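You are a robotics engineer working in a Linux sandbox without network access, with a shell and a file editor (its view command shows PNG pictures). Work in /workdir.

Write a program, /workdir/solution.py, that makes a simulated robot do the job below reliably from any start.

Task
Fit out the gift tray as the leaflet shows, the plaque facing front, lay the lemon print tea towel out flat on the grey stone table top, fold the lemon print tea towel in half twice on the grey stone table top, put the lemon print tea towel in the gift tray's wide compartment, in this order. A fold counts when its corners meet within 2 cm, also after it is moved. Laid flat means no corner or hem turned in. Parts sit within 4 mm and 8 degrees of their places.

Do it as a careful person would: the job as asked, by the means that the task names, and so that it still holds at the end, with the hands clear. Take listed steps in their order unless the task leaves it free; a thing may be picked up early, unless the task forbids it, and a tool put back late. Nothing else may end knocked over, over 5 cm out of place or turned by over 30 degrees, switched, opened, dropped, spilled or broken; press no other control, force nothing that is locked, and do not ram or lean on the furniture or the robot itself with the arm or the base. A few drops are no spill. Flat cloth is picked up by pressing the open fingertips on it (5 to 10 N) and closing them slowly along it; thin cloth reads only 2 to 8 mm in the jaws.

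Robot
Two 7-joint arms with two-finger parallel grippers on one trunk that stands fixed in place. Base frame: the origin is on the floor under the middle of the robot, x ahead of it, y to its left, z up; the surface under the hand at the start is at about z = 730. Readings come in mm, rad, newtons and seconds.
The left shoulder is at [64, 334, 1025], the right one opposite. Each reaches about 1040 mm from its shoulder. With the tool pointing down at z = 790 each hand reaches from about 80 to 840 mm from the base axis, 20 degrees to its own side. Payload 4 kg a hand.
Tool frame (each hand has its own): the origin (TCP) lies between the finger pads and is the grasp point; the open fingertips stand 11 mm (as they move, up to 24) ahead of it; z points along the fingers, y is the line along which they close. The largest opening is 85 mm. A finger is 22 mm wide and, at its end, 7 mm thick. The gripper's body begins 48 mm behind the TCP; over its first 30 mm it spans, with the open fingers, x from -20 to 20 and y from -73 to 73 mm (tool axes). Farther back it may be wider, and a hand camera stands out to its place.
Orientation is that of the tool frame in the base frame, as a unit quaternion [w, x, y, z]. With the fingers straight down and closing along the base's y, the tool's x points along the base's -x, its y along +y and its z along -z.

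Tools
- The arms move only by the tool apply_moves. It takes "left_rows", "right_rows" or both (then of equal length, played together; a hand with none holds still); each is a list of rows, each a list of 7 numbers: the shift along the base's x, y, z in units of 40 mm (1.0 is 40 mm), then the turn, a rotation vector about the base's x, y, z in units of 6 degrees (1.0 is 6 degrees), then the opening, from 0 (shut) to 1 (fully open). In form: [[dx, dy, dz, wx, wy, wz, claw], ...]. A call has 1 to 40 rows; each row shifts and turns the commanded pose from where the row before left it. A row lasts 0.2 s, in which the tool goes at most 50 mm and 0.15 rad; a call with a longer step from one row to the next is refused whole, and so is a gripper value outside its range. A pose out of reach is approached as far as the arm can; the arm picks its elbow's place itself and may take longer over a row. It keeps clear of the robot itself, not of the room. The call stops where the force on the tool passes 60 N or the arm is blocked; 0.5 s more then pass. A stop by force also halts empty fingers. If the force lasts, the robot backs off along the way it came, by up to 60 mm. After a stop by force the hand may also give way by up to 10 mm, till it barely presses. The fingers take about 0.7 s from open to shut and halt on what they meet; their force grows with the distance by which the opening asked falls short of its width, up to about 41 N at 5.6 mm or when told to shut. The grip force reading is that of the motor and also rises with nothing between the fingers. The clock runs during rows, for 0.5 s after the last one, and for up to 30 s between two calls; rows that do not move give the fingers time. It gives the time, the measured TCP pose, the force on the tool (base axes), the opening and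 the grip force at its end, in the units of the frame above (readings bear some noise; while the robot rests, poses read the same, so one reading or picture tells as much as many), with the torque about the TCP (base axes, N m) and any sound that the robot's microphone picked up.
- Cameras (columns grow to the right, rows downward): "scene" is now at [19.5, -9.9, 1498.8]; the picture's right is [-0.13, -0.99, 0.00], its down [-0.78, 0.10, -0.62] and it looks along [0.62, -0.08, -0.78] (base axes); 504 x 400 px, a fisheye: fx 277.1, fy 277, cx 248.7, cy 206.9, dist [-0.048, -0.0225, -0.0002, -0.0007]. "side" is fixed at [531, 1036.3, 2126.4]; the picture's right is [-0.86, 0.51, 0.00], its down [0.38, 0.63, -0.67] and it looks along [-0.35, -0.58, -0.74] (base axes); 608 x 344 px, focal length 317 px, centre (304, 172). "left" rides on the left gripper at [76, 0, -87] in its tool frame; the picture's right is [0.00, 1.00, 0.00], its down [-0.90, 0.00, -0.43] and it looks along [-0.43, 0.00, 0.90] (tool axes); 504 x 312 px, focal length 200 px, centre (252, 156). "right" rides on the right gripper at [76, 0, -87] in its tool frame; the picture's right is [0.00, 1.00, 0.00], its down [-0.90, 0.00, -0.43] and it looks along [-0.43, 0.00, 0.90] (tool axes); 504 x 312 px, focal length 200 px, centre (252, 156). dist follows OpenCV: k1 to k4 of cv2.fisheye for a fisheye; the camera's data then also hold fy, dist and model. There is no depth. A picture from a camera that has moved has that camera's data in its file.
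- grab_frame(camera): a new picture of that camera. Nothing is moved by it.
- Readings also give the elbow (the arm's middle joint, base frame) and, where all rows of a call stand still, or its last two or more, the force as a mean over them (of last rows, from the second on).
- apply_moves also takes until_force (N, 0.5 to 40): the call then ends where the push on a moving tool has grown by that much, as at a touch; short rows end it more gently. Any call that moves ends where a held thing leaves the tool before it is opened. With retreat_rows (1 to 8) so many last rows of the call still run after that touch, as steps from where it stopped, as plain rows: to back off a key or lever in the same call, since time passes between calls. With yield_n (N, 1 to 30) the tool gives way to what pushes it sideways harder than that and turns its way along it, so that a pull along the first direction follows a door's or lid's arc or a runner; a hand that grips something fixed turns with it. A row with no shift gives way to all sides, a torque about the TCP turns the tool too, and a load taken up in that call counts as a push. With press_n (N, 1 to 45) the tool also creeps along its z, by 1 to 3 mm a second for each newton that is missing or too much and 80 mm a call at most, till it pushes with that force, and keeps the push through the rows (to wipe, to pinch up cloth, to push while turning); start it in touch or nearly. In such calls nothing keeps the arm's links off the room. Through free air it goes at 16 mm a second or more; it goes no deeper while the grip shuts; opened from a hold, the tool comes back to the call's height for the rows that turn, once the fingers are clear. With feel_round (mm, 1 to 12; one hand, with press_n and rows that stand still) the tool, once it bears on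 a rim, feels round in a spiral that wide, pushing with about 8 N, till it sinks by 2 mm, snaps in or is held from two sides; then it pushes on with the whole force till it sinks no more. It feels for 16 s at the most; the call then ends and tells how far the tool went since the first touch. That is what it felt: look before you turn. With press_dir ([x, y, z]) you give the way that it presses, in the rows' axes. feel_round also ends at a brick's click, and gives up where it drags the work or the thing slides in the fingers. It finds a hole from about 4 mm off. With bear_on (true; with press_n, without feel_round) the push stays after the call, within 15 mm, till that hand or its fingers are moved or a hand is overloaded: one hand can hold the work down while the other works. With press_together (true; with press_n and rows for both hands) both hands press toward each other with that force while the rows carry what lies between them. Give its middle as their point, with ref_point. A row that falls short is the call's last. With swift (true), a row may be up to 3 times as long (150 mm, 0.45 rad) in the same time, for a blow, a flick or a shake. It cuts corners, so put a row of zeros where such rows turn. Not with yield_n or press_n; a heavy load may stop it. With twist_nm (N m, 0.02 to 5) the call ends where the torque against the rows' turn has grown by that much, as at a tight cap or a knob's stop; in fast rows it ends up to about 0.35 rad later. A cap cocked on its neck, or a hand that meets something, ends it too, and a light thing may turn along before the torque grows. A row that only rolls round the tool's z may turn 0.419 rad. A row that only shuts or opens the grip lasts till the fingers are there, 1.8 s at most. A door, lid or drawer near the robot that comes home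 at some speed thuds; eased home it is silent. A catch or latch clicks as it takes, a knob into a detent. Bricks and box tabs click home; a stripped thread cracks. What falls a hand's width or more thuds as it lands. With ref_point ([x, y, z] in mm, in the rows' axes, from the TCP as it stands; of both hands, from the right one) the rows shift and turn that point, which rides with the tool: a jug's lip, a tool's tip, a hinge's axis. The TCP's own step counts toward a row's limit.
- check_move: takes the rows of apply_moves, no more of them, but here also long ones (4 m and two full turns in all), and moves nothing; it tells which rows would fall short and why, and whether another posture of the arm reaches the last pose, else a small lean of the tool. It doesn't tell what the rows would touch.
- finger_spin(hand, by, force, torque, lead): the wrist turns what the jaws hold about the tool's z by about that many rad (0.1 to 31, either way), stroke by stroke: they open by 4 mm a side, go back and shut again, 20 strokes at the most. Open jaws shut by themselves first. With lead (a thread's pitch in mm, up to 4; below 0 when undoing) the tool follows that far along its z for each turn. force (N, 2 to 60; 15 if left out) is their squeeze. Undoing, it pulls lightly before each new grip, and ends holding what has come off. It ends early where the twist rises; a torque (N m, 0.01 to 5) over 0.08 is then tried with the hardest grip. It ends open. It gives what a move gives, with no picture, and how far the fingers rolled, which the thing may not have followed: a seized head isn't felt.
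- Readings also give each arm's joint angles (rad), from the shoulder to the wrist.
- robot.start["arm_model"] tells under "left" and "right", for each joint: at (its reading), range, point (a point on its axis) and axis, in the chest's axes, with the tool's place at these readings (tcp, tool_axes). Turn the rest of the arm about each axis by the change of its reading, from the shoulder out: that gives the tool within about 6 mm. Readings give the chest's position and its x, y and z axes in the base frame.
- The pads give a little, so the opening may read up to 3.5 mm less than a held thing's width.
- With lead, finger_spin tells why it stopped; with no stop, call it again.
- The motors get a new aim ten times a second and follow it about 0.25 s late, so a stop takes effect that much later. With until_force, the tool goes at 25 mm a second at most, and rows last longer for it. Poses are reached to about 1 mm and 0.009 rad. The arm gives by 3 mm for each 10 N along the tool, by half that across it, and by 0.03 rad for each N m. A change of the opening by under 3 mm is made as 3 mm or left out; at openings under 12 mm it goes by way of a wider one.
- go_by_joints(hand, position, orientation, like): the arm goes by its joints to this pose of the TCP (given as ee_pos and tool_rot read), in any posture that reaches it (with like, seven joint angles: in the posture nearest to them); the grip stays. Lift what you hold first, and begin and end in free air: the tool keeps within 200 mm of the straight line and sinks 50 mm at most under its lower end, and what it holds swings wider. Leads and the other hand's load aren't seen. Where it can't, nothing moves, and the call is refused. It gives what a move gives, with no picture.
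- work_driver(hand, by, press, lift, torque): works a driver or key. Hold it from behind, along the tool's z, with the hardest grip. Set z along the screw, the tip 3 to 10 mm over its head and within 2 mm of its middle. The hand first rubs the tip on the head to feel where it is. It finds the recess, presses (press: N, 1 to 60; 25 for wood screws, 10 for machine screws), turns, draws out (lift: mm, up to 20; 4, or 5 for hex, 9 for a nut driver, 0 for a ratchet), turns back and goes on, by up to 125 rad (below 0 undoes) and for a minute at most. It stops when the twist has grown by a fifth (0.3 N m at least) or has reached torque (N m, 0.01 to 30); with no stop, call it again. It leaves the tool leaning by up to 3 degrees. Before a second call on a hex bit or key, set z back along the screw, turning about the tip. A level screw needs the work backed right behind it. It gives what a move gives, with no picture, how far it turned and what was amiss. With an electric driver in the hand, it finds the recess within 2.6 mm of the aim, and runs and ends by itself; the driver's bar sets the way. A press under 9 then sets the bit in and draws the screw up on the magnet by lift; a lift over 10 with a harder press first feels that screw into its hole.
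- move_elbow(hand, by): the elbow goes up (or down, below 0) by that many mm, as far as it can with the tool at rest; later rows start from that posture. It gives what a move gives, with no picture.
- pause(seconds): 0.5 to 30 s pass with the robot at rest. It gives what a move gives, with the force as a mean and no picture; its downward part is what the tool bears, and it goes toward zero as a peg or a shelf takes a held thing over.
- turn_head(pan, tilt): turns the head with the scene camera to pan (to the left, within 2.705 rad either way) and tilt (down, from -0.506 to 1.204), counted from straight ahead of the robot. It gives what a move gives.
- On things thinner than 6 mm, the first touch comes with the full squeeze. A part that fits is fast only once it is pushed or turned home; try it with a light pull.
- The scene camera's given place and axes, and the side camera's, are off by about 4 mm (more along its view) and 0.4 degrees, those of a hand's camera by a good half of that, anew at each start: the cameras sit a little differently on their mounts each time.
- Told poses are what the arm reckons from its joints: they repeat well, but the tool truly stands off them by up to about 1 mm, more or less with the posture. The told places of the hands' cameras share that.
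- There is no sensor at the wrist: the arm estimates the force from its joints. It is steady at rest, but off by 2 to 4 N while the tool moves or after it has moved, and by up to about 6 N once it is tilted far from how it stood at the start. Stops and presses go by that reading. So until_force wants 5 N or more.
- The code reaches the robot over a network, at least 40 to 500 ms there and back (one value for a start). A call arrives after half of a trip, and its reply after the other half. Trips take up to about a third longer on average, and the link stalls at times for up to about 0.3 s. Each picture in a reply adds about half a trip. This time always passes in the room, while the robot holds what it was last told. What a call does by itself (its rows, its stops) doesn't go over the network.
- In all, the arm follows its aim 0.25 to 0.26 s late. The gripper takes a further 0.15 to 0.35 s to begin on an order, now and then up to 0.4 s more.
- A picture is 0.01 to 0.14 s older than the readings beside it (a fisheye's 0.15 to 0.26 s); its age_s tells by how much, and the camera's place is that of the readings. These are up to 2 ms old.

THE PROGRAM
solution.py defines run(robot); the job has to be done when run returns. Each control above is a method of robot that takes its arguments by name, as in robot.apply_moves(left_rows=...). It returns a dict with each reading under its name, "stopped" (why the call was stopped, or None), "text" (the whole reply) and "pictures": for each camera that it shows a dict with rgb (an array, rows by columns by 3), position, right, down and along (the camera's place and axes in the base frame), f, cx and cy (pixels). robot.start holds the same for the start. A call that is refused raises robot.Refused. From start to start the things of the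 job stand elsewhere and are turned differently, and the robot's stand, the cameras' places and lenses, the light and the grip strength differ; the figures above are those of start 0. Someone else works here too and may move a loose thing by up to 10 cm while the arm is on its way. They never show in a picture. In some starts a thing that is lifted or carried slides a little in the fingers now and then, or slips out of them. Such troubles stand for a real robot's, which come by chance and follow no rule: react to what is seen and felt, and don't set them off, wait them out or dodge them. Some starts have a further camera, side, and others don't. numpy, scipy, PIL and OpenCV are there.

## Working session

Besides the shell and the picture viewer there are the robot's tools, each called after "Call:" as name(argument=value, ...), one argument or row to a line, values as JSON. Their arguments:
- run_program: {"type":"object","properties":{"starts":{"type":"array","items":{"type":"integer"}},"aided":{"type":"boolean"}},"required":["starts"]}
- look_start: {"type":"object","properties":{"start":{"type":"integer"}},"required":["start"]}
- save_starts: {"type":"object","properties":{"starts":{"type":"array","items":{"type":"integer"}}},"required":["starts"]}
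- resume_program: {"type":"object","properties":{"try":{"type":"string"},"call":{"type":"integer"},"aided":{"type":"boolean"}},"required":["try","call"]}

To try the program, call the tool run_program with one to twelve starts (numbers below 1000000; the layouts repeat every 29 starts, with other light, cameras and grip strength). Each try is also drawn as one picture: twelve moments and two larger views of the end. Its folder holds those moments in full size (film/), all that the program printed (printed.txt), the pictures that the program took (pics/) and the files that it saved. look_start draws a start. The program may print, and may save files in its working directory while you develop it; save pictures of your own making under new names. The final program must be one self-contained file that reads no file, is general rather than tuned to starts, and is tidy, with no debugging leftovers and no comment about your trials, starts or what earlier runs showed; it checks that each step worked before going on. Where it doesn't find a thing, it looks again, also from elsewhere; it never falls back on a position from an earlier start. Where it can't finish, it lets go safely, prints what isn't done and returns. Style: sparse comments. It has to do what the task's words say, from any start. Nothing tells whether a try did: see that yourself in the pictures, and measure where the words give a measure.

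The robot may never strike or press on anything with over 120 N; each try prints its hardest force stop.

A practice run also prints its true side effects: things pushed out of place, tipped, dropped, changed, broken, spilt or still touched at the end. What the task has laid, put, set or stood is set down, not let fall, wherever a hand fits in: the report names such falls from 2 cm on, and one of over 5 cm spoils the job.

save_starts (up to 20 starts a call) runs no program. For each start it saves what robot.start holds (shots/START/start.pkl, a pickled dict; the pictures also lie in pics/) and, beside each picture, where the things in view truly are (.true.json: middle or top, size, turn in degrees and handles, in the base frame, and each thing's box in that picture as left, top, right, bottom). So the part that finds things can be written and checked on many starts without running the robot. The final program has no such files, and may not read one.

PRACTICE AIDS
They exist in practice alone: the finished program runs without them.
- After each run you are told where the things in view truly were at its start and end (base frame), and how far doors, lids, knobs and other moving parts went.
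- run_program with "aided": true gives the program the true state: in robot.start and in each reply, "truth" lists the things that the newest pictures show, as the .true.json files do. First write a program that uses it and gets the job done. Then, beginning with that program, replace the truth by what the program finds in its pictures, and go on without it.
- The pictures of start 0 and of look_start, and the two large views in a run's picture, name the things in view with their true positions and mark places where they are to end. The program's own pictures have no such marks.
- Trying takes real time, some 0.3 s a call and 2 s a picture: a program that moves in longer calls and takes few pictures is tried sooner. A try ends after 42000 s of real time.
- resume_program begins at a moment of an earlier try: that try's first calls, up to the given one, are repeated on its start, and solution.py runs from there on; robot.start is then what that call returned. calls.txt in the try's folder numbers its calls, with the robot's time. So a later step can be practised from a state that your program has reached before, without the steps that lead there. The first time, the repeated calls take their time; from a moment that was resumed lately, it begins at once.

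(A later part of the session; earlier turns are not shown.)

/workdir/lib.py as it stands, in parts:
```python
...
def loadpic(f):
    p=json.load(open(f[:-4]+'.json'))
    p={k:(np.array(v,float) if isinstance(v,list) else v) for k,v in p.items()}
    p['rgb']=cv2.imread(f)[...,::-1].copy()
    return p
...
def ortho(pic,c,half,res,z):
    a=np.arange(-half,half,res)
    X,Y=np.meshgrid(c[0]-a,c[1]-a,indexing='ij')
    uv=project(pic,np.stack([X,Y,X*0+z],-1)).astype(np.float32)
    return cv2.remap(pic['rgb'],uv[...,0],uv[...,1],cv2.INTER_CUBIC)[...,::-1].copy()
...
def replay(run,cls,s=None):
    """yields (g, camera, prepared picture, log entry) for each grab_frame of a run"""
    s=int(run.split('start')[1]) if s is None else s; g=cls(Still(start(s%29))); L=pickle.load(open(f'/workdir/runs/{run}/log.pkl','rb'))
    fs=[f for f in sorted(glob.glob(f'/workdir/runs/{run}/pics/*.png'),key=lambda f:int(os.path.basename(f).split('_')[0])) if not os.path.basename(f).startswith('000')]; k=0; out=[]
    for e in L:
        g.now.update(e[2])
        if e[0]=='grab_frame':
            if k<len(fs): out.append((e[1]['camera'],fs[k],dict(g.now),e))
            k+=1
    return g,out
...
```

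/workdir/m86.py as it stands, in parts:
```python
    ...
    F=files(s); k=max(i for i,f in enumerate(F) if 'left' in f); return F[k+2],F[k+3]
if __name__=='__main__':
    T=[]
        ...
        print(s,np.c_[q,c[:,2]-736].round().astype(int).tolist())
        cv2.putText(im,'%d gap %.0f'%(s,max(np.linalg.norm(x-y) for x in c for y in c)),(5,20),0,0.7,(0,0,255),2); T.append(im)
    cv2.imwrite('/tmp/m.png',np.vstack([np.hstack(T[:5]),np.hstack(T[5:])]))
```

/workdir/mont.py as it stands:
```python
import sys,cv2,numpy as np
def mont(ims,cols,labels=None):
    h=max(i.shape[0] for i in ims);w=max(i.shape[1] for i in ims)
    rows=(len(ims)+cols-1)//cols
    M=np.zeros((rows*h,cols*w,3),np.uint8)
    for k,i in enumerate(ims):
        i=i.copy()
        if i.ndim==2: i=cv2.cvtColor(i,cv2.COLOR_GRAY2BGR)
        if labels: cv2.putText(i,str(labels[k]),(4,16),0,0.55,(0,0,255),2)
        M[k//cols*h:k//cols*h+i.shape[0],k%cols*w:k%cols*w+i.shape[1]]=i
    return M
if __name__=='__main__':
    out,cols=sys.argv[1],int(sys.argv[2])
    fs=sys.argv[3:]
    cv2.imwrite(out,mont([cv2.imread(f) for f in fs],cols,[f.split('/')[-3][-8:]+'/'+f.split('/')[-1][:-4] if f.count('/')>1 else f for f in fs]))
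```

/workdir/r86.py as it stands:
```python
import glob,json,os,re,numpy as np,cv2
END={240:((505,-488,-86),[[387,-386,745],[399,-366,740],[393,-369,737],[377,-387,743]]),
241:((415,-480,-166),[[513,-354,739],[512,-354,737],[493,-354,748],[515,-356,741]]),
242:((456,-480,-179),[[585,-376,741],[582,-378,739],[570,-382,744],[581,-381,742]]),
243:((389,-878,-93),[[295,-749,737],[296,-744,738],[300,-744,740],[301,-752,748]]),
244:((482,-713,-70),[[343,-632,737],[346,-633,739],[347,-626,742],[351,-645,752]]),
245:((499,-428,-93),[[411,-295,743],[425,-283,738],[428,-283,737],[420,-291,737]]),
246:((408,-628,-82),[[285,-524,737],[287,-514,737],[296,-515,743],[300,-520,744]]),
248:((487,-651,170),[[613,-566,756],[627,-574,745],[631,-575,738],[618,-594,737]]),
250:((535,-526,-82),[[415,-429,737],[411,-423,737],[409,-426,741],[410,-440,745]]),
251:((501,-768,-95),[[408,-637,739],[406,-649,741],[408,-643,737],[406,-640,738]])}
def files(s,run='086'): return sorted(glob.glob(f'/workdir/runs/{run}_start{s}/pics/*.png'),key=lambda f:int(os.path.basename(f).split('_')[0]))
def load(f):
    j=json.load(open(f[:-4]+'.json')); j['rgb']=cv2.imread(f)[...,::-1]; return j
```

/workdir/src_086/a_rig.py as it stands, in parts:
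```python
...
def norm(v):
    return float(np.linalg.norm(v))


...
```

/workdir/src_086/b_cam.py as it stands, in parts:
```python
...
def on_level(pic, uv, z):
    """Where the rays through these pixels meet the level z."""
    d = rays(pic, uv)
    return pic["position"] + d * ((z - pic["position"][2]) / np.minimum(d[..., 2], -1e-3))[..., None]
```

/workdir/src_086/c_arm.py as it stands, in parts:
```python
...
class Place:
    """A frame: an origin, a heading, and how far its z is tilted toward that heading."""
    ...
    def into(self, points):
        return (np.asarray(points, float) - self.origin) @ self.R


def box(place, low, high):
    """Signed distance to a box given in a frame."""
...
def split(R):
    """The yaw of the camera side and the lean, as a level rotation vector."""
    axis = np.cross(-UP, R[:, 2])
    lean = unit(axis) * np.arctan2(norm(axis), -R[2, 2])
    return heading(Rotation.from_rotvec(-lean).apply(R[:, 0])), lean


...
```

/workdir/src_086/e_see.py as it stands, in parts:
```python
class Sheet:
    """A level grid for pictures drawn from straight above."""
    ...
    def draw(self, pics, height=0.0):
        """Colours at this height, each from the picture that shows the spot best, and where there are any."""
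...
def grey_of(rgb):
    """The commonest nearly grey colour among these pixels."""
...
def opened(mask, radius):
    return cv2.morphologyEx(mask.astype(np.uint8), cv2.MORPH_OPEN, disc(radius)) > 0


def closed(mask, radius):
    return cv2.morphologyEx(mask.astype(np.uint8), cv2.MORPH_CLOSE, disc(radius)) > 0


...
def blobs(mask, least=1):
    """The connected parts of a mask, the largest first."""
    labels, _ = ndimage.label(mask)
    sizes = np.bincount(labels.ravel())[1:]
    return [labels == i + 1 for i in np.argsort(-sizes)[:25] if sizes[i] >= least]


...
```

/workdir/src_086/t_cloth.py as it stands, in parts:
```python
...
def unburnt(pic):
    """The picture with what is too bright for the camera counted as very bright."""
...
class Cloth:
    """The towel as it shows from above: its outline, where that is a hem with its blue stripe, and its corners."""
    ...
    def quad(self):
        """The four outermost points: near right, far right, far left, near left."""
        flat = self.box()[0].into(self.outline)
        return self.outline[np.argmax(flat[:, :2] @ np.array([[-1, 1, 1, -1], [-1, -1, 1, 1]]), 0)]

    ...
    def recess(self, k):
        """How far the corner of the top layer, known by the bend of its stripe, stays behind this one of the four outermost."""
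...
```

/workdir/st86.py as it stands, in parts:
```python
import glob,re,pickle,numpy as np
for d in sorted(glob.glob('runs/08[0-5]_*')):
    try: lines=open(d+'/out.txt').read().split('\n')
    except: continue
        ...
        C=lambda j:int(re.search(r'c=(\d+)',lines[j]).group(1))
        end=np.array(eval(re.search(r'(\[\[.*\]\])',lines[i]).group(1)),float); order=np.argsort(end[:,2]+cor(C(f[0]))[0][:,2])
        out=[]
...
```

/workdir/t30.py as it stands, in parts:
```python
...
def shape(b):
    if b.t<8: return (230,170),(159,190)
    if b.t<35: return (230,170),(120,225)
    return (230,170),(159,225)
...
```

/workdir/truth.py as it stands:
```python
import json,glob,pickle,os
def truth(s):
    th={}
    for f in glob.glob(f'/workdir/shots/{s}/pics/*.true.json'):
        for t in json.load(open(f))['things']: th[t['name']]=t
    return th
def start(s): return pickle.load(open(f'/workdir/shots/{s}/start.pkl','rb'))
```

```bash
cd /workdir && diff src_085/v_fold.py src/v_fold.py | cut -c1-200; cat src/e_see.py | sed -n 1,75p; cat lib.py | head -20
```

```text
3c3
< SLANT, BITE, EAR = 50.0, 24.0, 31.0
---
> SLANT, BITE, EAR = 50.0, 24.0, 29.0
5c5
< TWO_LAYERS, THREE_LAYERS, FOUR_LAYERS, WAD = 2.2, 2.8, 3.7, 9.5
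---
> TWO_LAYERS, THREE_LAYERS, FOUR_LAYERS, WAD = 2.2, 2.8, 3.5, 9.5
155c155
<         end = lower.length - min((flap.hem[1] - tips["right"]) @ flap.along, 30) - 1
---
>         end = lower.length - min((flap.hem[1] - tips["right"]) @ flap.along, 30) + 1
183c183
<                 if (flap.hem[1] - tip) @ flap.along < EAR + 3:
---
>                 if (flap.hem[1] - tip) @ flap.along < EAR + 7 + attempt:
240c240
<                     self.trace(flap, "left", 62, flap.length - EAR - 5, 15)
---
>                     self.trace(flap, "left", 62, flap.length - EAR - 7, 15)
265c265,266
<     def view_tray(self):
---
>     def view_tray(self, spot=WIDE):
>         """The towel as seen from above this spot of the tray, and how far each point lies from the wide compartment's middle."""
268c269
<         pic = self.look("right", self.tray.out(0.8 * NOOK), 340, self.tray.yaw + np.array([90, 75, 105]))
---
>         pic = self.look("right", self.tray.out(spot), 350, self.tray.yaw + np.array([90, 75, 105]))
272a274,280
>     def lies_neatly(self, slack):
>         cloth, off = self.view_tray()
>         inside, misfit = (off[cloth.mask] < (103, 136)).all(1).mean(), abs(np.sort(cloth.box()[1])[::-1] - QUARTERED) * (1, 1.8)
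>         cloth, _ = self.view_tray(0.8 * NOOK)
>         corner = np.linalg.norm(cloth.quad() - self.tray.out(NOOK), axis=1).argmin()
>         return inside > 0.9 and max(cloth.recess(corner), *misfit) < slack
> 
274c282
<         self.swivel(self.folded(QUARTERED, slack + 1))
---
>         self.swivel(self.folded(QUARTERED, slack + 1, 18))
280,283c288
<         cloth, off = self.view_tray()
<         corner = np.linalg.norm(cloth.quad() - self.tray.out(NOOK), axis=1).argmin()
<         inside, spare = (off[cloth.mask] < (103, 136)).all(1).mean(), cloth.box()[1].min() - QUARTERED[1]
<         if inside < 0.9 or max(cloth.recess(corner), 2 * spare) > slack + 2:
---
>         if not self.lies_neatly(slack + 2):


class Sheet:
    """A level grid for pictures drawn from straight above."""

    def __init__(self, place, low, high, step):
        self.place, self.low, self.step = place, np.array(low, float), step
        a, b = np.meshgrid(*(np.arange(low[i], high[i], step) for i in (0, 1)), indexing="ij")
        self.points = place.out(np.stack([a, b, 0 * a], -1))

    def index(self, p):
        return (self.place.into(p)[..., :2] - self.low) / self.step

    def point(self, index):
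        flat = np.asarray(index, float) * self.step + self.low
        return self.place.out(np.concatenate([flat, 0 * flat[..., :1]], -1))

    def sample(self, image, p):
        index = self.index(p)
        values = ndimage.map_coordinates(np.asarray(image, np.float32), index.reshape(-1, 2).T, order=1)
        return values.reshape(index.shape[:-1])

    def glare(self, colour):
        return cv2.GaussianBlur(colour[..., 2], (0, 0), 16 / self.step)

    def draw(self, pics, height=0.0):
        """Colours at this height, each from the picture that shows the spot best, and where there are any."""
        points = self.points + height * UP
        colour, best = np.ones(points.shape, np.float32), np.zeros(points.shape[:2])
        for pic in pics:
            uv = project(pic, points).astype(np.float32)
            line = pic["position"] - points
            far = np.linalg.norm(line, axis=-1)
            worth = cv2.remap(pic["free"], uv[..., 0], uv[..., 1], cv2.INTER_NEAREST) * (line[..., 2] / far) ** 2 / far
            seen = cv2.remap(pic["colour"], uv[..., 0], uv[..., 1], cv2.INTER_CUBIC, borderMode=cv2.BORDER_REPLICATE)
            if len(pics) > 1:
                worth /= 1 + 60 * np.maximum(self.glare(seen) - 1.08, 0)
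            colour[worth > best] = seen[worth > best]
            best = np.maximum(best, worth)
        return np.maximum(colour, 0.01), best > 0


def pixels(pic):
    rows, columns = pic["rgb"].shape[:2]
    return np.stack(np.meshgrid(np.arange(columns), np.arange(rows)), -1)


def free_of(pic, points, radii):
    """The pixels that none of these spheres cover."""
    small = rays(pic, pixels(pic)[1::3, 1::3])
    small /= np.linalg.norm(small, axis=-1, keepdims=True)
    line = points - pic["position"]
    far = np.linalg.norm(line, axis=-1)
    outside = far > radii + 12
    reach = np.cos(np.arcsin(radii[outside] / far[outside]))
    free = ~(small @ (line / far[:, None])[outside].T > reach).any(-1)
    free = cv2.erode(free.astype(np.uint8), np.ones((3, 3)))
    return cv2.resize(free, pic["rgb"].shape[1::-1], interpolation=cv2.INTER_NEAREST)


def grey_of(rgb):
    """The commonest nearly grey colour among these pixels."""
    rgb = rgb[(rgb.min(-1) > 40) & (rgb.max(-1) < 250)].astype(float)
    cast = np.log(rgb[:, [0, 2]] / rgb[:, [1]])
    middle = np.zeros(2)
    for radius in (0.22, 0.12, 0.07, 0.05):
        near = np.linalg.norm(cast - middle, axis=1) < radius
        if near.sum() < 50:
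            return np.full(3, 150.0)
        middle = np.median(cast[near], 0)
    return np.median(rgb[near], 0)


def tints(colour, blur=0.0):
    """How light, how much more yellow than blue, and how much more red than green."""
import glob,json,pickle,os,sys
exec(''.join(open(f).read() for f in sorted(glob.glob('/workdir/src/[a-y]_*.py'))))
from mont import mont
from truth import truth,start
def loadpic(f):
    p=json.load(open(f[:-4]+'.json'))
    p={k:(np.array(v,float) if isinstance(v,list) else v) for k,v in p.items()}
    p['rgb']=cv2.imread(f)[...,::-1].copy()
    return p
def lastrun(k=-1): return sorted(glob.glob('/workdir/runs/*'),key=lambda f:int(os.path.basename(f).split('_')[0]))[k]
def ortho(pic,c,half,res,z):
    a=np.arange(-half,half,res)
    X,Y=np.meshgrid(c[0]-a,c[1]-a,indexing='ij')
    uv=project(pic,np.stack([X,Y,X*0+z],-1)).astype(np.float32)
    return cv2.remap(pic['rgb'],uv[...,0],uv[...,1],cv2.INTER_CUBIC)[...,::-1].copy()
def tbl(s):
    T=truth(s%29)['grey stone table top']; y=T['yaw']-90; return Place(at(T['top'],730)-400*direction(y),y)
def rpose(r,h):
    w,x,y,z=r[h+'_tool_rot']; return np.array(r[h+'_ee_pos']),Rotation.from_quat([x,y,z,w]).as_matrix()
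class Still:
```

```bash
cd /workdir && cat > m87.py <<'E'
from lib import *
from r86 import files,END
def stages(s):
    F=files(s); k=max(i for i,f in enumerate(F) if 'left' in f); n=lambda f:int(os.path.basename(f).split('_')[0])
    j=max(i for i in range(k) if 'left' in F[i] and n(F[i+1])==n(F[i])+1)
    return F[j+2],F[k-1],F[k+2],F[k+3]
def crop(f,half=140,res=1.0):
    p=loadpic(f); c=on_level(p,[p['cx'],p['cy']-45],738.)
    im=ortho(p,c,260,res,738.).astype(float); m=((im[...,1]-im[...,0])/(im.sum(-1)/3+1)>0.13)&((im[...,2]-im[...,1])/(im.sum(-1)/3+1)<0.16)
    m=blobs(opened(closed(m,9),12))[0]; (u,v),sz,a=cv2.minAreaRect(np.argwhere(m)[:,::-1].astype(np.float32))
    if sz[0]>sz[1]: a-=90
    M=cv2.getRotationMatrix2D((u,v),a,1); M[:,2]+=np.array([100,140])-(u,v)
    return cv2.warpAffine(im.astype(np.uint8),M,(200,280))
if __name__=='__main__':
    T=[]
    for s in (240,241,242,244,245,248,250,243):
        col=[crop(f) for f in stages(s)[:3]]; cv2.putText(col[0],str(s),(70,20),0,0.6,(0,0,255),2); T.append(np.vstack(col))
    cv2.imwrite('/tmp/m.png',np.hstack(T))
E
python3 m87.py
```

```text
(no output)
```

View /tmp/m.png

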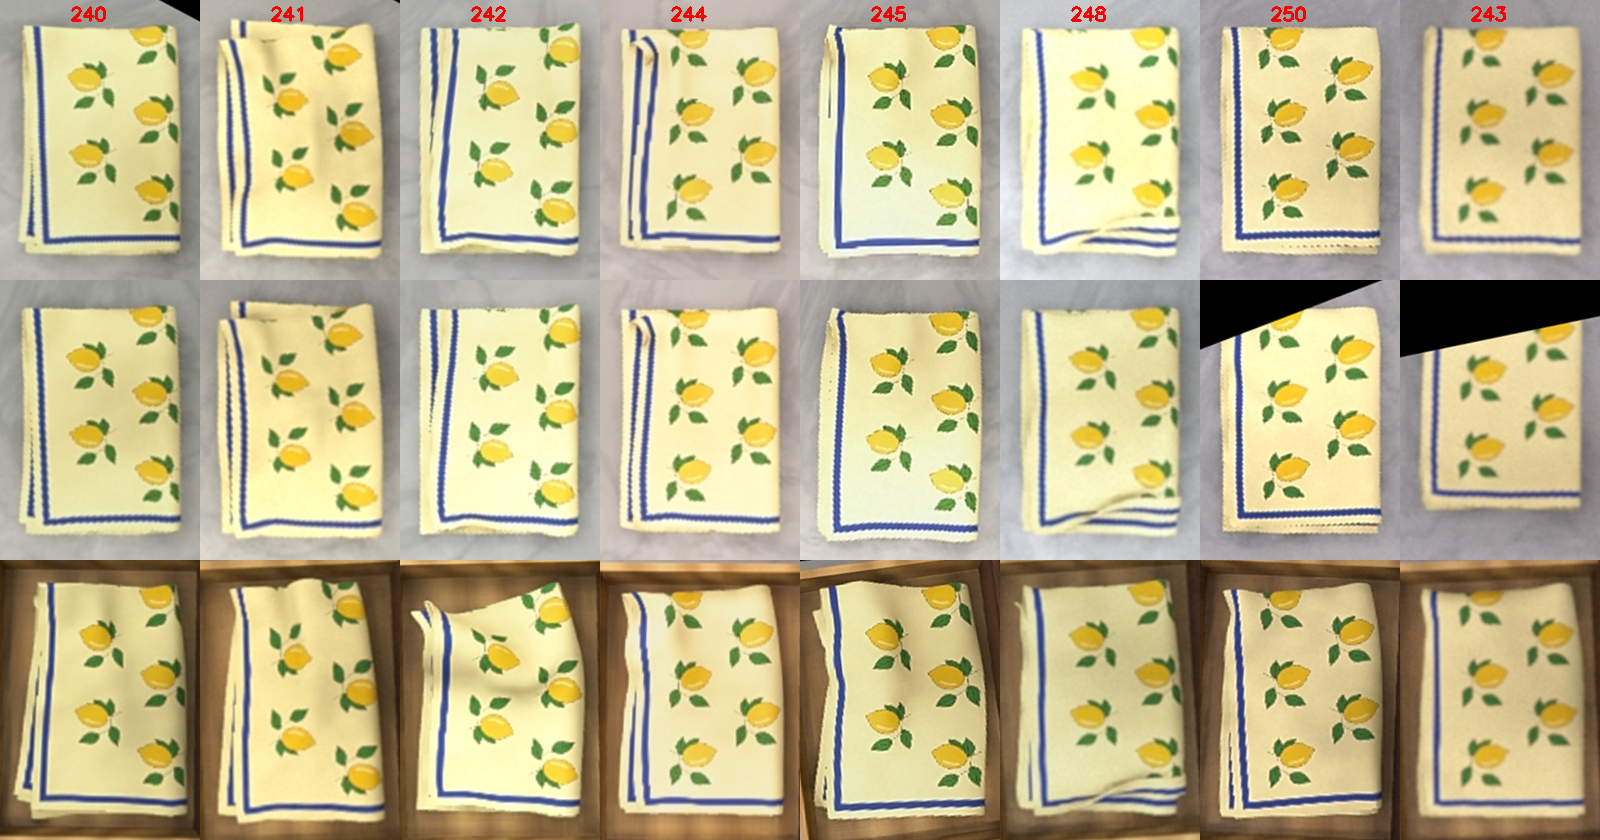

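```bash
cd /workdir && grep -n "def frame" -A22 src/*.py | cut -d- -f3- | cut -c1-170; cat > q86.py <<'E'
from lib import *
from r86 import files,END
from m87 import stages
import re
def prepd(f):
    p=loadpic(f); g=grey_of(p['rgb'][:200:3,::3].reshape(-1,3)); p['colour']=(p['rgb']/g).astype(np.float32); p['free']=np.ones(p['rgb'].shape[:2],np.uint8); p['free'][215:]=0; return p
def cases():
    out=[]
    for s,(t,c) in END.items():
        out.append(('086_%d'%s,stages(s)[3],Place([*t[:2],730],t[2]).into(np.array(c,float)),stages(s)[2]))
    for d in sorted(glob.glob('runs/08[0-5]_*')):
        if not os.path.exists(d+'/out.txt'): continue
        lines=open(d+'/out.txt').read().split('\n'); Lg=None
        for i,l in enumerate(lines):
            if l.startswith('TRAY ') and 'gap' in l and not any(x.startswith('TAKE') for x in lines[max(i-3,0):i]):
                Lg=Lg or pickle.load(open(d+'/log.pkl','rb')); c=int(re.search(r'c=(\d+)',l).group(1))
                n=sum(e[0]=='grab_frame' for e in Lg[:c]); F=[f for f in files(d.split('start')[1],d[5:8]) if '/000_' not in f]
                out.append((d[5:].replace('start',''),F[n-1],np.array(eval(re.search(r'(\[\[.*\]\])',l).group(1)),float),None))
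    return out
def cloth_of(f,z=12):
    p=prepd(f); c=on_level(p,[p['cx'],p['cy']-46],730.); sh=Sheet(Place(c,0),(-260,-260),(260,260),1.5)
    cl=Cloth(sh,*sh.draw([unburnt(p)],z),True); cl.pic=p
    return cl
if __name__=='__main__':
    D=[]
    for name,f,c,f1 in cases():
        cl=cloth_of(f); r=[cl.recess(k) for k in range(4)]; k=int(np.argmin(r)); o=np.argsort(c[:,2])
        g=max(norm(a-b) for a in c for b in c); top=c[o[3]]; outer=c[:,:2].min(0)
        print(name,os.path.basename(f)[:-4],'gap %.0f'%g,'recess %.1f'%r[k],'true recess',(top[:2]-outer).round(),'%.0f'%norm(top[:2]-outer),'dz %.0f'%(top[2]-c[o[0],2]),np.sort(cl.box()[1]).round())
        D.append((name,f,c,f1,cl.quad()[k]))
    pickle.dump(D,open('/tmp/D.pkl','wb'))
E
time python3 q86.py
```

```text
src/a_rig.py:162:    def frame(self, camera):
        return self.call("grab_frame", camera=camera)["pictures"][camera]

src/e_see.py:138:    def frame(self, camera):
        return self.prepared(camera, super().frame(camera))

src/g_scene.py:53:    def frame(self, camera):
        pic = super().frame(camera)
        return remounted(pic, self.mount) if camera == "right" else pic

    def gaze(self, target):
        line = target - self.robot.start["pictures"]["scene"]["position"]
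        self.call("turn_head", pan=float(np.radians(heading(line))), tilt=float(min(np.arctan2(-line[2], norm(line[:2])), 1.2)))
        return self.frame("scene")

    def table_in(self, pics):
        views, base = [(pic, stone(pic["colour"])) for pic in pics], Place(LEVEL * UP, 0)
        guesses = grid_of(np.arange(100, 450, 25), np.arange(-750, 400, 25), np.arange(-21, 22, 3))
        guess = best_of(contrast(views, base, TABLE_EDGES[::2], 35), guesses)
        guess, _ = climb(contrast(views, base, TABLE_EDGES, 16), guess, (12, 12, 1.5), 2)
        place, _, fits = snapped(views, Place(at(guess, LEVEL), guess[2]), TABLE_EDGES, (24, 14))
        return place if min(fits.any(0)[:29].sum(), fits.any(0)[29:].sum()) > 5 else None

    def set_table(self, place):
        """The table stands in a corner of the room; in front of it, the side wall has a door."""
        self.table = place
        self.solids["room"] = [box(place, (-2000, -1500, -800), (2000, -TABLE_HALF, 2000)),
                               box(place, (-2000, -1500, -800), (-80, 160 - TABLE_HALF, 2000)),
                               box(place, (TABLE_DEEP - 40, -1500, -800), (2000, 2000, 2000))]
086_240 802_right gap 31 recess 17.5 true recess [19. 10.] 22 dz 8 [168. 177.]
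086_241 1243_right gap 23 recess 18.2 true recess [21.  0.] 21 dz 11 [163. 163.]
086_242 1384_right gap 16 recess 13.9 true recess [15.  6.] 16 dz 5 [159. 160.]
086_243 1340_right gap 14 recess 9.2 true recess [8. 6.] 10 dz 11 [161. 161.]
086_244 923_right gap 22 recess 19.0 true recess [19.  3.] 19 dz 15 [161. 163.]
086_245 779_right gap 22 recess 12.0 true recess [13.  0.] 13 dz 6 [165. 171.]
086_246 1578_right gap 17 recess 18.2 true recess [ 8. 15.] 17 dz 7 [153. 162.]
086_248 488_right gap 34 recess 15.7 true recess [19.  0.] 19 dz 19 [162. 166.]
086_250 913_right gap 19 recess 16.7 true recess [17.  0.] 17 dz 8 [158. 169.]
086_251 866_right gap 12 recess 12.4 true recess [12.  1.] 12 dz 4 [158. 165.]
082_196 498_right gap 13 recess 9.8 true recess [11.  4.] 12 dz 7 [159. 230.]
084_217 486_right gap 11 recess 4.6 true recess [7. 7.] 10 dz 6 [162. 226.]
084_218 759_right gap 14 recess 12.4 true recess [10.  9.] 13 dz 5 [161. 223.]
084_219 446_right gap 14 recess 15.5 true recess [ 6. 13.] 14 dz 5 [163. 233.]
084_224 569_right gap 12 recess 10.6 true recess [10.  2.] 10 dz 9 [162. 225.]
084_225 530_right gap 34 recess 17.2 true recess [ 1. 11.] 11 dz 25 [177. 231.]
084_227 997_right gap 81 recess 13.7 true recess [10. 25.] 27 dz 19 [173. 238.]
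085_229 534_right gap 6 recess 9.2 true recess [6. 1.] 6 dz 5 [152. 160.]
085_231 1046_right gap 13 recess 11.0 true recess [10.  6.] 12 dz 5 [160. 160.]
085_232 596_right gap 26 recess 19.7 true recess [10. 20.] 22 dz 6 [159. 170.]
085_232 813_right gap 10 recess 9.8 true recess [7. 2.] 7 dz 9 [139. 166.]
085_234 905_right gap 15 recess 14.2 true recess [14.  3.] 14 dz 10 [154. 163.]
085_235 681_right gap 18 recess 12.8 true recess [12.  7.] 14 dz 16 [157. 163.]
085_236 457_right gap 14 recess 9.0 true recess [7. 6.] 9 dz 5 [159. 167.]
085_236 803_right gap 11 recess 12.4 true recess [9. 8.] 12 dz 8 [164. 164.]
085_237 1034_right gap 17 recess 19.0 true recess [14. 12.] 18 dz 12 [158. 162.]
085_238 679_right gap 23 recess 12.9 true recess [16.  0.] 16 dz 11 [148. 161.]
085_239 884_right gap 16 recess 10.4 true recess [9. 5.] 10 dz 14 [143. 161.]
real	0m6.661s
user	0m6.495s
sys	0m0.382s
```

```bash
cd /workdir && cat src/i_fitter.py
```

```text
PITCHES = np.arange(-80, 81, 10)
AHEAD, PLAY, SAG, OFF_MIDDLE = 10.0, 9.0, 34.0, 88.0
CARRY_HEIGHT = 150.0


def from_front(place):
    """The target, distance, yaws and pitch of a look at a standing plate's face."""
    return place.origin, 190, place.yaw + 180 + np.array([0, 20, -20, 40, -40]), 52


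class Holds:
    """What each way for a hand to hold a part in one place costs, by pitch and by the side of the camera."""

    def __init__(self, mover, part, place, h=FITS):
        self.part, self.place, self.hand = part, place, h
        self.sides = np.arange(0, 360, 15 if part.round else 90)
        self.costs = np.full((len(PITCHES), len(self.sides)), np.inf)
        low = [name for name in mover.solids if name not in ("room", "leaflet")]
        for i, j in np.ndindex(self.costs.shape):
            p, R = self.pose(i, j)
            opening = part.across(self.sides[j]) + PLAY
            if opening < JAW and R[2, 2] < -0.55 and mover.arm[h].strain(p, R) < 1:
                points, radii = mover.arm[h].balls(p, R, opening)
                if (points[:, 2] - radii).min() > mover.floor() + 1:
                    self.costs[i, j] = mover.cost(h, p, R, opening, (part.name,), (0, 80), 5) + (PITCHES[i] / 70) ** 2
            if np.isfinite(self.costs[i, j]):
                self.costs[i, j] += 3 * max(0, 1 - mover.clearance(h, p, R, opening, low) / 18) ** 2 + 8 * R[2, 1] ** 2

    def pose(self, i, j, place=None, held=None):
        """A plate that lies flat is taken by its edges with the lowest corners of the fingers."""
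        place = place or self.place
        R = place.R @ tool(self.sides[j], PITCHES[i])
        if held is None:
            held = [-10 * np.tanh(9 * R[2, 0]), 0, 20] - 4 * R[2] if self.part.lies_flat(place) else AHEAD * UP
        return place.out(self.part.grip) - R @ held, R


class Carry:
    """The best way to take a part from one place to another: a pitch, and a side at either end."""

    def __init__(self, source, target, extra=0.0):
        self.source, self.target, self.part, self.hand = source, target, source.part, source.hand
        costs = source.costs[:, :, None] + target.costs[:, None, :]
        if not self.part.round:
            period = 180 if self.part is DIVIDER else 360
            costs += np.where((source.sides[:, None] - target.sides) % period, np.inf, 4 * (source.sides % 180 == 0))
        self.cost = costs.min() + extra
        self.pitch, self.first, self.last = np.unravel_index(costs.argmin(), costs.shape)
        self.across = self.part.across(source.sides[self.first])
        self.held = AHEAD * UP

    def start(self, place=None):
        return self.source.pose(self.pitch, self.first, place)

    def end(self, place=None):
        return self.target.pose(self.pitch, self.last, place, self.held)


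class Fitter(Finder):
    """Brings the parts to their seats."""

    def settle(self, h, p, R):
        """Takes out what the arm falls short of a pose."""
        self.go(h, p, R)
        for _ in range(2):
            if not self.there(h, p, R, 0.7, 0.3):
                self.go(h, self.aim[h][0] + 0.9 * (p - self.pos(h)), R @ self.rot(h).T @ self.aim[h][1])

    def bare_spot(self):
        """The middle of the widest bare patch of the table in front of the robot."""
        sheet = Sheet(self.table, (60, -200), (520, 320), 5)
        colour, seen = sheet.draw([self.overview(60, 260)], 0)
        bare = seen & ~opened(abs(tints(colour)[1]) > 0.1, 1) & (self.room(sheet.points + UP) > 0)
        return sheet.point(np.unravel_index(ndimage.distance_transform_edt(np.pad(bare, 1))[1:-1, 1:-1].argmax(), bare.shape))

    def bench(self, part, h):
        """A free spot at which a part is set down to be taken anew; a fallen plaque needs the most room."""
        if part is PLAQUE and self.places[part].tilt > 45:
            return self.bare_spot()
        others = [each.name for each in PARTS if each is not part]
        if h == FITS:
            spots = [self.tray.out([-44, y, TRAY_FLOOR]) for y in (0, -55, 55)]
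        else:
            spots = [self.board.out([56, y, BOARD_TOP]) for y in (0, -45, 45)]
        return max(spots, key=lambda spot: min(self.room(spot + 20 * UP, others), 60))

    def detours(self, source, seat):
        """Carries to the bench. A lying part may first have to be laid another way round."""
        part, h = source.part, source.hand
        spot = self.bench(part, h)
        for yaw in [0] if part.round else self.tray.yaw + np.array([-37, 37]) if part is DIVIDER else range(0, 360, 20):
            place = part.resting(spot, yaw)
            with suppress(Trouble):
                if part is PLAQUE:
                    self.view_pose(FITS, *from_front(place))
                yield Carry(source, Holds(self, part, place, h), Carry(Holds(self, part, place), seat).cost + 2 + 2 * (h != FITS))
        for swing in (0, 50, -50, 90, -90) if source.costs[abs(PITCHES) < 55].min() > 4 else ():
            place = part.resting(spot, self.arm[FITS].azimuth(spot) + 180 * part.round + swing, True)
            yield Carry(source, Holds(self, part, place, h), Holds(self, part, place).costs[abs(PITCHES) < 55].min() + 7)

    def plan(self, part):
        place, seat = self.places[part], Holds(self, part, self.seat(part))
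        source = Holds(self, part, place)
        carries = [Carry(source, seat, 0 if place.tilt < 3 else np.inf)]
        if carries[0].cost > 2:
            carries += self.detours(source, seat)
            if part is not DIVIDER and self.table.into(place.origin)[1] > 100:
                carries += self.detours(Holds(self, part, place, other(FITS)), seat)
        best = min(carries, key=lambda carry: carry.cost)
        if best.cost == np.inf:
            raise Trouble(f"the {part.name} cannot be reached")
        return best, best.target is seat

    def sighted(self, carry, opening):
        """Looks at the part from close by, just before it is taken."""
        h, part, place = carry.hand, carry.part, carry.source.place
        p, R = carry.start()
        if part is DIVIDER:
            yaw = self.arm[h].azimuth(place.origin)
            pic = self.look(h, place.origin, 230, yaw + wrap(2 * (place.yaw - yaw)) / 2 + np.array([0, 180, 20, -20, 40, -40]), 10)
        elif part is PLAQUE and place.tilt < 45:
            pic = self.look(h, *from_front(place))
        elif unit(place.origin - p - R @ (CAMERA_AT - 40 * UP))[2] > -0.35 or not part.round:
            pic = self.look(h, place.origin, 190)
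        else:
            self.travel(h, p - 40 * R[:, 2], R, self.floor() + CARRY_HEIGHT, opening)
            pic = self.frame(h)
        found = self.confirmed(pic, part, place, 20 if part is DIVIDER else 9)
        if found and part.round and place.tilt == 0:
            found = self.confirmed(pic, part, self.rest(part, found.origin, found.yaw))
        if found is None:
            raise Trouble(f"the {part.name} is not where it was")
        return self.centred(pic, found) if part is DIVIDER else found

    def pick(self, carry):
        h, part, across = carry.hand, carry.part, carry.across
        opening = across + max([PLAY] + [w for w in (14, 22) if self.clearance(h, *carry.start(), across + w, (part.name,)) > 3])
        place = self.sighted(carry, opening)
        p, R = carry.start(place)
        way = -UP if part.lies_flat(place) else R[:, 2]
        if not self.there(h, p - 40 * way, R, 15, 20) or not part.round:
            self.travel(h, p - 50 * way, R, self.floor() + CARRY_HEIGHT, opening)
        self.settle(h, p - 34 * way, R)
        if part.lies_flat(place):
            self.touch(h, self.aim[h][0] + 44 * way)
            self.go(h, self.pos(h) + 2.5 * UP)
        elif self.touch(h, self.aim[h][0] + 34 * way, 12):
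            raise Trouble(f"the fingers meet something at the {part.name}")
        carry.held = self.close_on(h, part, place, across) * [1, 0, 1]

    def close_on(self, h, part, place, across):
        """Grips a part and lifts it; gives its gripping point in the tool's frame."""
        self.grip(h, max(across - 9, 0))
        if not max(across - 8, 0.8) < self.width(h) < across + 4:
            raise Trouble(f"the {part.name} is not in the fingers")
        p, R = self.pose(h)
        self.load[h] = (place.out(part.corners) - p) @ R
        del self.solids[part.name]
        self.go(h, self.aim[h][0] + 24 * UP, step=12)
        return (place.out(part.grip) - p) @ R

    def hover(self, h, p, R):
        width = self.width(h)
        self.travel(h, p, R, self.floor() + CARRY_HEIGHT)
        if self.width(h) < width - 2.5:
            raise Slipped("the part is no longer in the fingers")

    def release(self, h):
        self.aim[h] = self.aim[h] if self.there(h, *self.aim[h], 3) else self.pose(h)
        self.load.pop(h, None)
        with suppress(Slipped):
            self.grip(h, min(self.width(h) + PLAY + 1, JAW))
        p, R = self.aim[h]
        with suppress(Slipped):
            self.move({h: [(p - 34 * R[:, 2], R), (p - 34 * R[:, 2] + 30 * UP, R)]}, step=18)

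    def lower(self, h, part, place, p, R):
        self.hover(h, p + SAG * UP, R)
        self.touch(h, p - 6 * UP)
        short = self.pos(h)[2] - p[2]
        self.release(h)
        self.note(part, place)
        if short > 7:
            raise Trouble(f"the {part.name} has come down on something")

    def set_down(self, carry, place):
        self.lower(carry.hand, carry.part, place, *carry.end(place))

    def topple(self):
        """The plaque that lies on its face is stood on an edge, a little past upright, so that it tips onto its back."""
        place, spot = self.places[BACK], self.bench(PLAQUE, FITS) + BACK.half[2] * UP
        sources = [Holds(self, BACK, Place(place.origin, 0, R=turn(place.R[:, 0], a) @ place.R)) for a in range(0, 360, 90)]
        targets = [Holds(self, BACK, Place(spot - 25 * direction(yaw), yaw, 14)) for yaw in range(0, 360, 30)]
        carry = min((Carry(source, target) for source in sources for target in targets), key=lambda carry: carry.cost)
        if carry.cost == np.inf:
            raise Trouble("the plaque cannot be turned over")
        self.pick(carry)
        self.set_down(carry, carry.target.place)

    def take_by_edges(self):
        """Takes the divider that lies flat off its middle, on the side where it lies freer."""
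        place, options = self.places[DIVIDER], []
        up, pic = place.R[:, 0] * np.sign(place.R[2, 0]), self.look(FITS, place.origin, 300)
        for along, shift in product((place.R[:, 1], -place.R[:, 1]), (OFF_MIDDLE, -OFF_MIDDLE)):
            p, R = place.origin + shift * along + 14 * up, np.c_[along, np.cross(along, up), -up]
            beside = project(pic, p + grid_of((-10, 10), (-36, -29, 29, 36), (14,)) @ R.T)
            options.append((self.cost(FITS, p, R, 62, (DIVIDER.name, "board"), (8, 80), 5) - 3 * sampled(stone(pic["colour"]), beside).mean(), p, R))
        cost, p, R = min(options, key=lambda option: option[0])
        if cost == np.inf:
            raise Trouble("the divider cannot be reached")
        self.travel(FITS, p + 40 * up, R, self.floor() + CARRY_HEIGHT, 62)
        if self.touch(FITS, p - 8 * up):
            self.go(FITS, self.pos(FITS) + 4 * up)
        self.close_on(FITS, DIVIDER, place, 2 * DIVIDER.half[2])

    def hand_over(self):
        """The other hand takes the divider by its faces and stands it beside the board."""
        h, place = other(FITS), DIVIDER.resting(self.board.out([BOARD_HALF[0] + 28, 0, 0]), self.board.yaw)
        self.hover(FITS, np.array([480, -20, self.floor() + 210]), tool(0, 0, 45))
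        middle, R = self.pos(FITS) + self.rot(FITS) @ self.load[FITS].mean(0), tool(0, 0, -45)
        p = middle - (DIVIDER.grip[2] + AHEAD) * R[:, 2]
        self.travel(h, p - 110 * R[:, 2], R, self.floor() + CARRY_HEIGHT, 28)
        self.go(h, p - 40 * R[:, 2])
        self.touch(h, p, 12)
        self.grip(h, 0)
        if not 2 < self.width(h) < 10:
            self.release(h)
            raise Trouble("the other hand does not get the divider")
        self.load[h] = (self.pos(FITS) + self.load[FITS] @ self.rot(FITS).T - p) @ R
        self.release(FITS)
        self.park(FITS)
        side = min((90, -90), key=lambda side: abs(wrap(place.yaw + side)))
        self.lower(h, DIVIDER, place, place.out(DIVIDER.grip) + AHEAD * UP, tool(place.yaw + side))

    def insert(self, carry):
        """Lowers the part into its seat, a plate with a slight stir that lets both its ends in; tells whether it went down."""
        part = carry.part
        for looked_again in (False, True):
            p, R = carry.end(self.seat(part))
            self.hover(FITS, p + (part.depth + 45) * UP, R)
            if self.follow_tray(self.frame(FITS)) or looked_again:
                break
            self.find_tray()
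        p, R = carry.end(self.seat(part))
        self.settle(FITS, p + (part.depth + SAG) * UP, R)
        (mouth, R), claw = self.aim[FITS], self.claw[FITS]
        mouth = mouth - SAG * UP
        stir = [] if part.round else [mouth + 1.6 * direction(50 * k) + (1 - k / 2) * UP for k in range(15)] + [mouth - 7 * UP]
        self.move({FITS: [(q, R) for q in stir + [mouth - (part.depth + 9) * UP]]}, until_force=7)
        if self.pos(FITS)[2] > p[2] + 3:
            feel = {"feel_round": 3} if self.pos(FITS)[2] > p[2] + 7 else {}
            self.play({FITS: [(*self.aim[FITS], claw)] * 5}, press_n=14, press_dir=DOWN, **feel)
        return self.pos(FITS)[2] < p[2] + 3.5 + part.depth / 4

    def is_near_seat(self, part, mm, degrees):
        place = self.places[part]
        return norm(place.origin - self.seat(part).origin) < mm and min(place.tilt, 180 - place.tilt * (part is DIVIDER)) < degrees

    def is_seated(self, part):
        yaws = self.tray.yaw + np.array([0, 20, -20, 180, 160, 200, 40, -40, 140, 220, 90, -90])
        pic = self.look(FITS, self.tray.out([80, -15 * (part is PLAQUE), INSERT_TOP]), 250, yaws, 36)
        if not self.follow_tray(pic):
            pic = self.find_tray()
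        return self.confirmed(pic, part, self.seat(part), 12 if part is DIVIDER else 5) is not None

    def advance(self, part):
        """Takes a part to its seat, or to where it can be taken better; tells whether it is seated."""
        if part is DIVIDER and abs(self.places[part].R[2, 0]) > 0.75:
            self.take_by_edges()
            self.hand_over()
            return False
        carry, final = self.plan(part)
        if carry.hand != FITS:
            self.park(FITS)
        self.pick(carry)
        if not final:
            self.set_down(carry, carry.target.place)
        elif any(self.insert(carry) for attempt in range(2)) or part is not DIVIDER:
            self.release(FITS)
            self.note(part, self.seat(part))
            if not self.is_seated(part):
                raise Trouble(f"the {part.name} does not sit right")
            return True
        else:
            self.set_down(carry, part.resting(self.bench(part, FITS), self.tray.yaw + 37))
        return False

    def clear_hands(self):
        for h in HANDS:
            if h in self.load or self.pos(h)[2] < self.floor() + 90:
                self.release(h)
        if self.arm["left"].azimuth(self.pos("left")) < 50:
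            self.park("left", 55)

    def fit(self, part):
        last = None if part in self.places else self.board.origin
        for attempt in range(14):
            try:
                if last is not None:
                    if self.locate(part, last) is BACK:
                        self.places[part] = self.places[BACK]
                        self.topple()
                        last = self.places[BACK].origin
                        continue
                    if self.is_near_seat(part, 6, 20) and (self.is_seated(part) or self.is_near_seat(part, 4, 8)):
                        return
                if self.advance(part):
                    return
                last = None
            except Lost:
                raise
            except Trouble:
                held = [self.pos(h) for h in self.load]
                last = held[0] if held else self.places.get(part, self.board).origin
            self.clear_hands()
        raise Trouble(f"the {part.name} is not in its place")

    def fit_out(self):
        pic = self.survey()
        self.note(DIVIDER, self.board.inner([60, 0, BOARD_TOP + 23]))
        self.note(PLAQUE, self.board.inner([-27.6, 121.5, BOARD_TOP + 30], -90))
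        for k, part in enumerate(PARTS):
            self.take_stock(self.find_board() if k else pic, PARTS[k:])
            self.fit(part)
```

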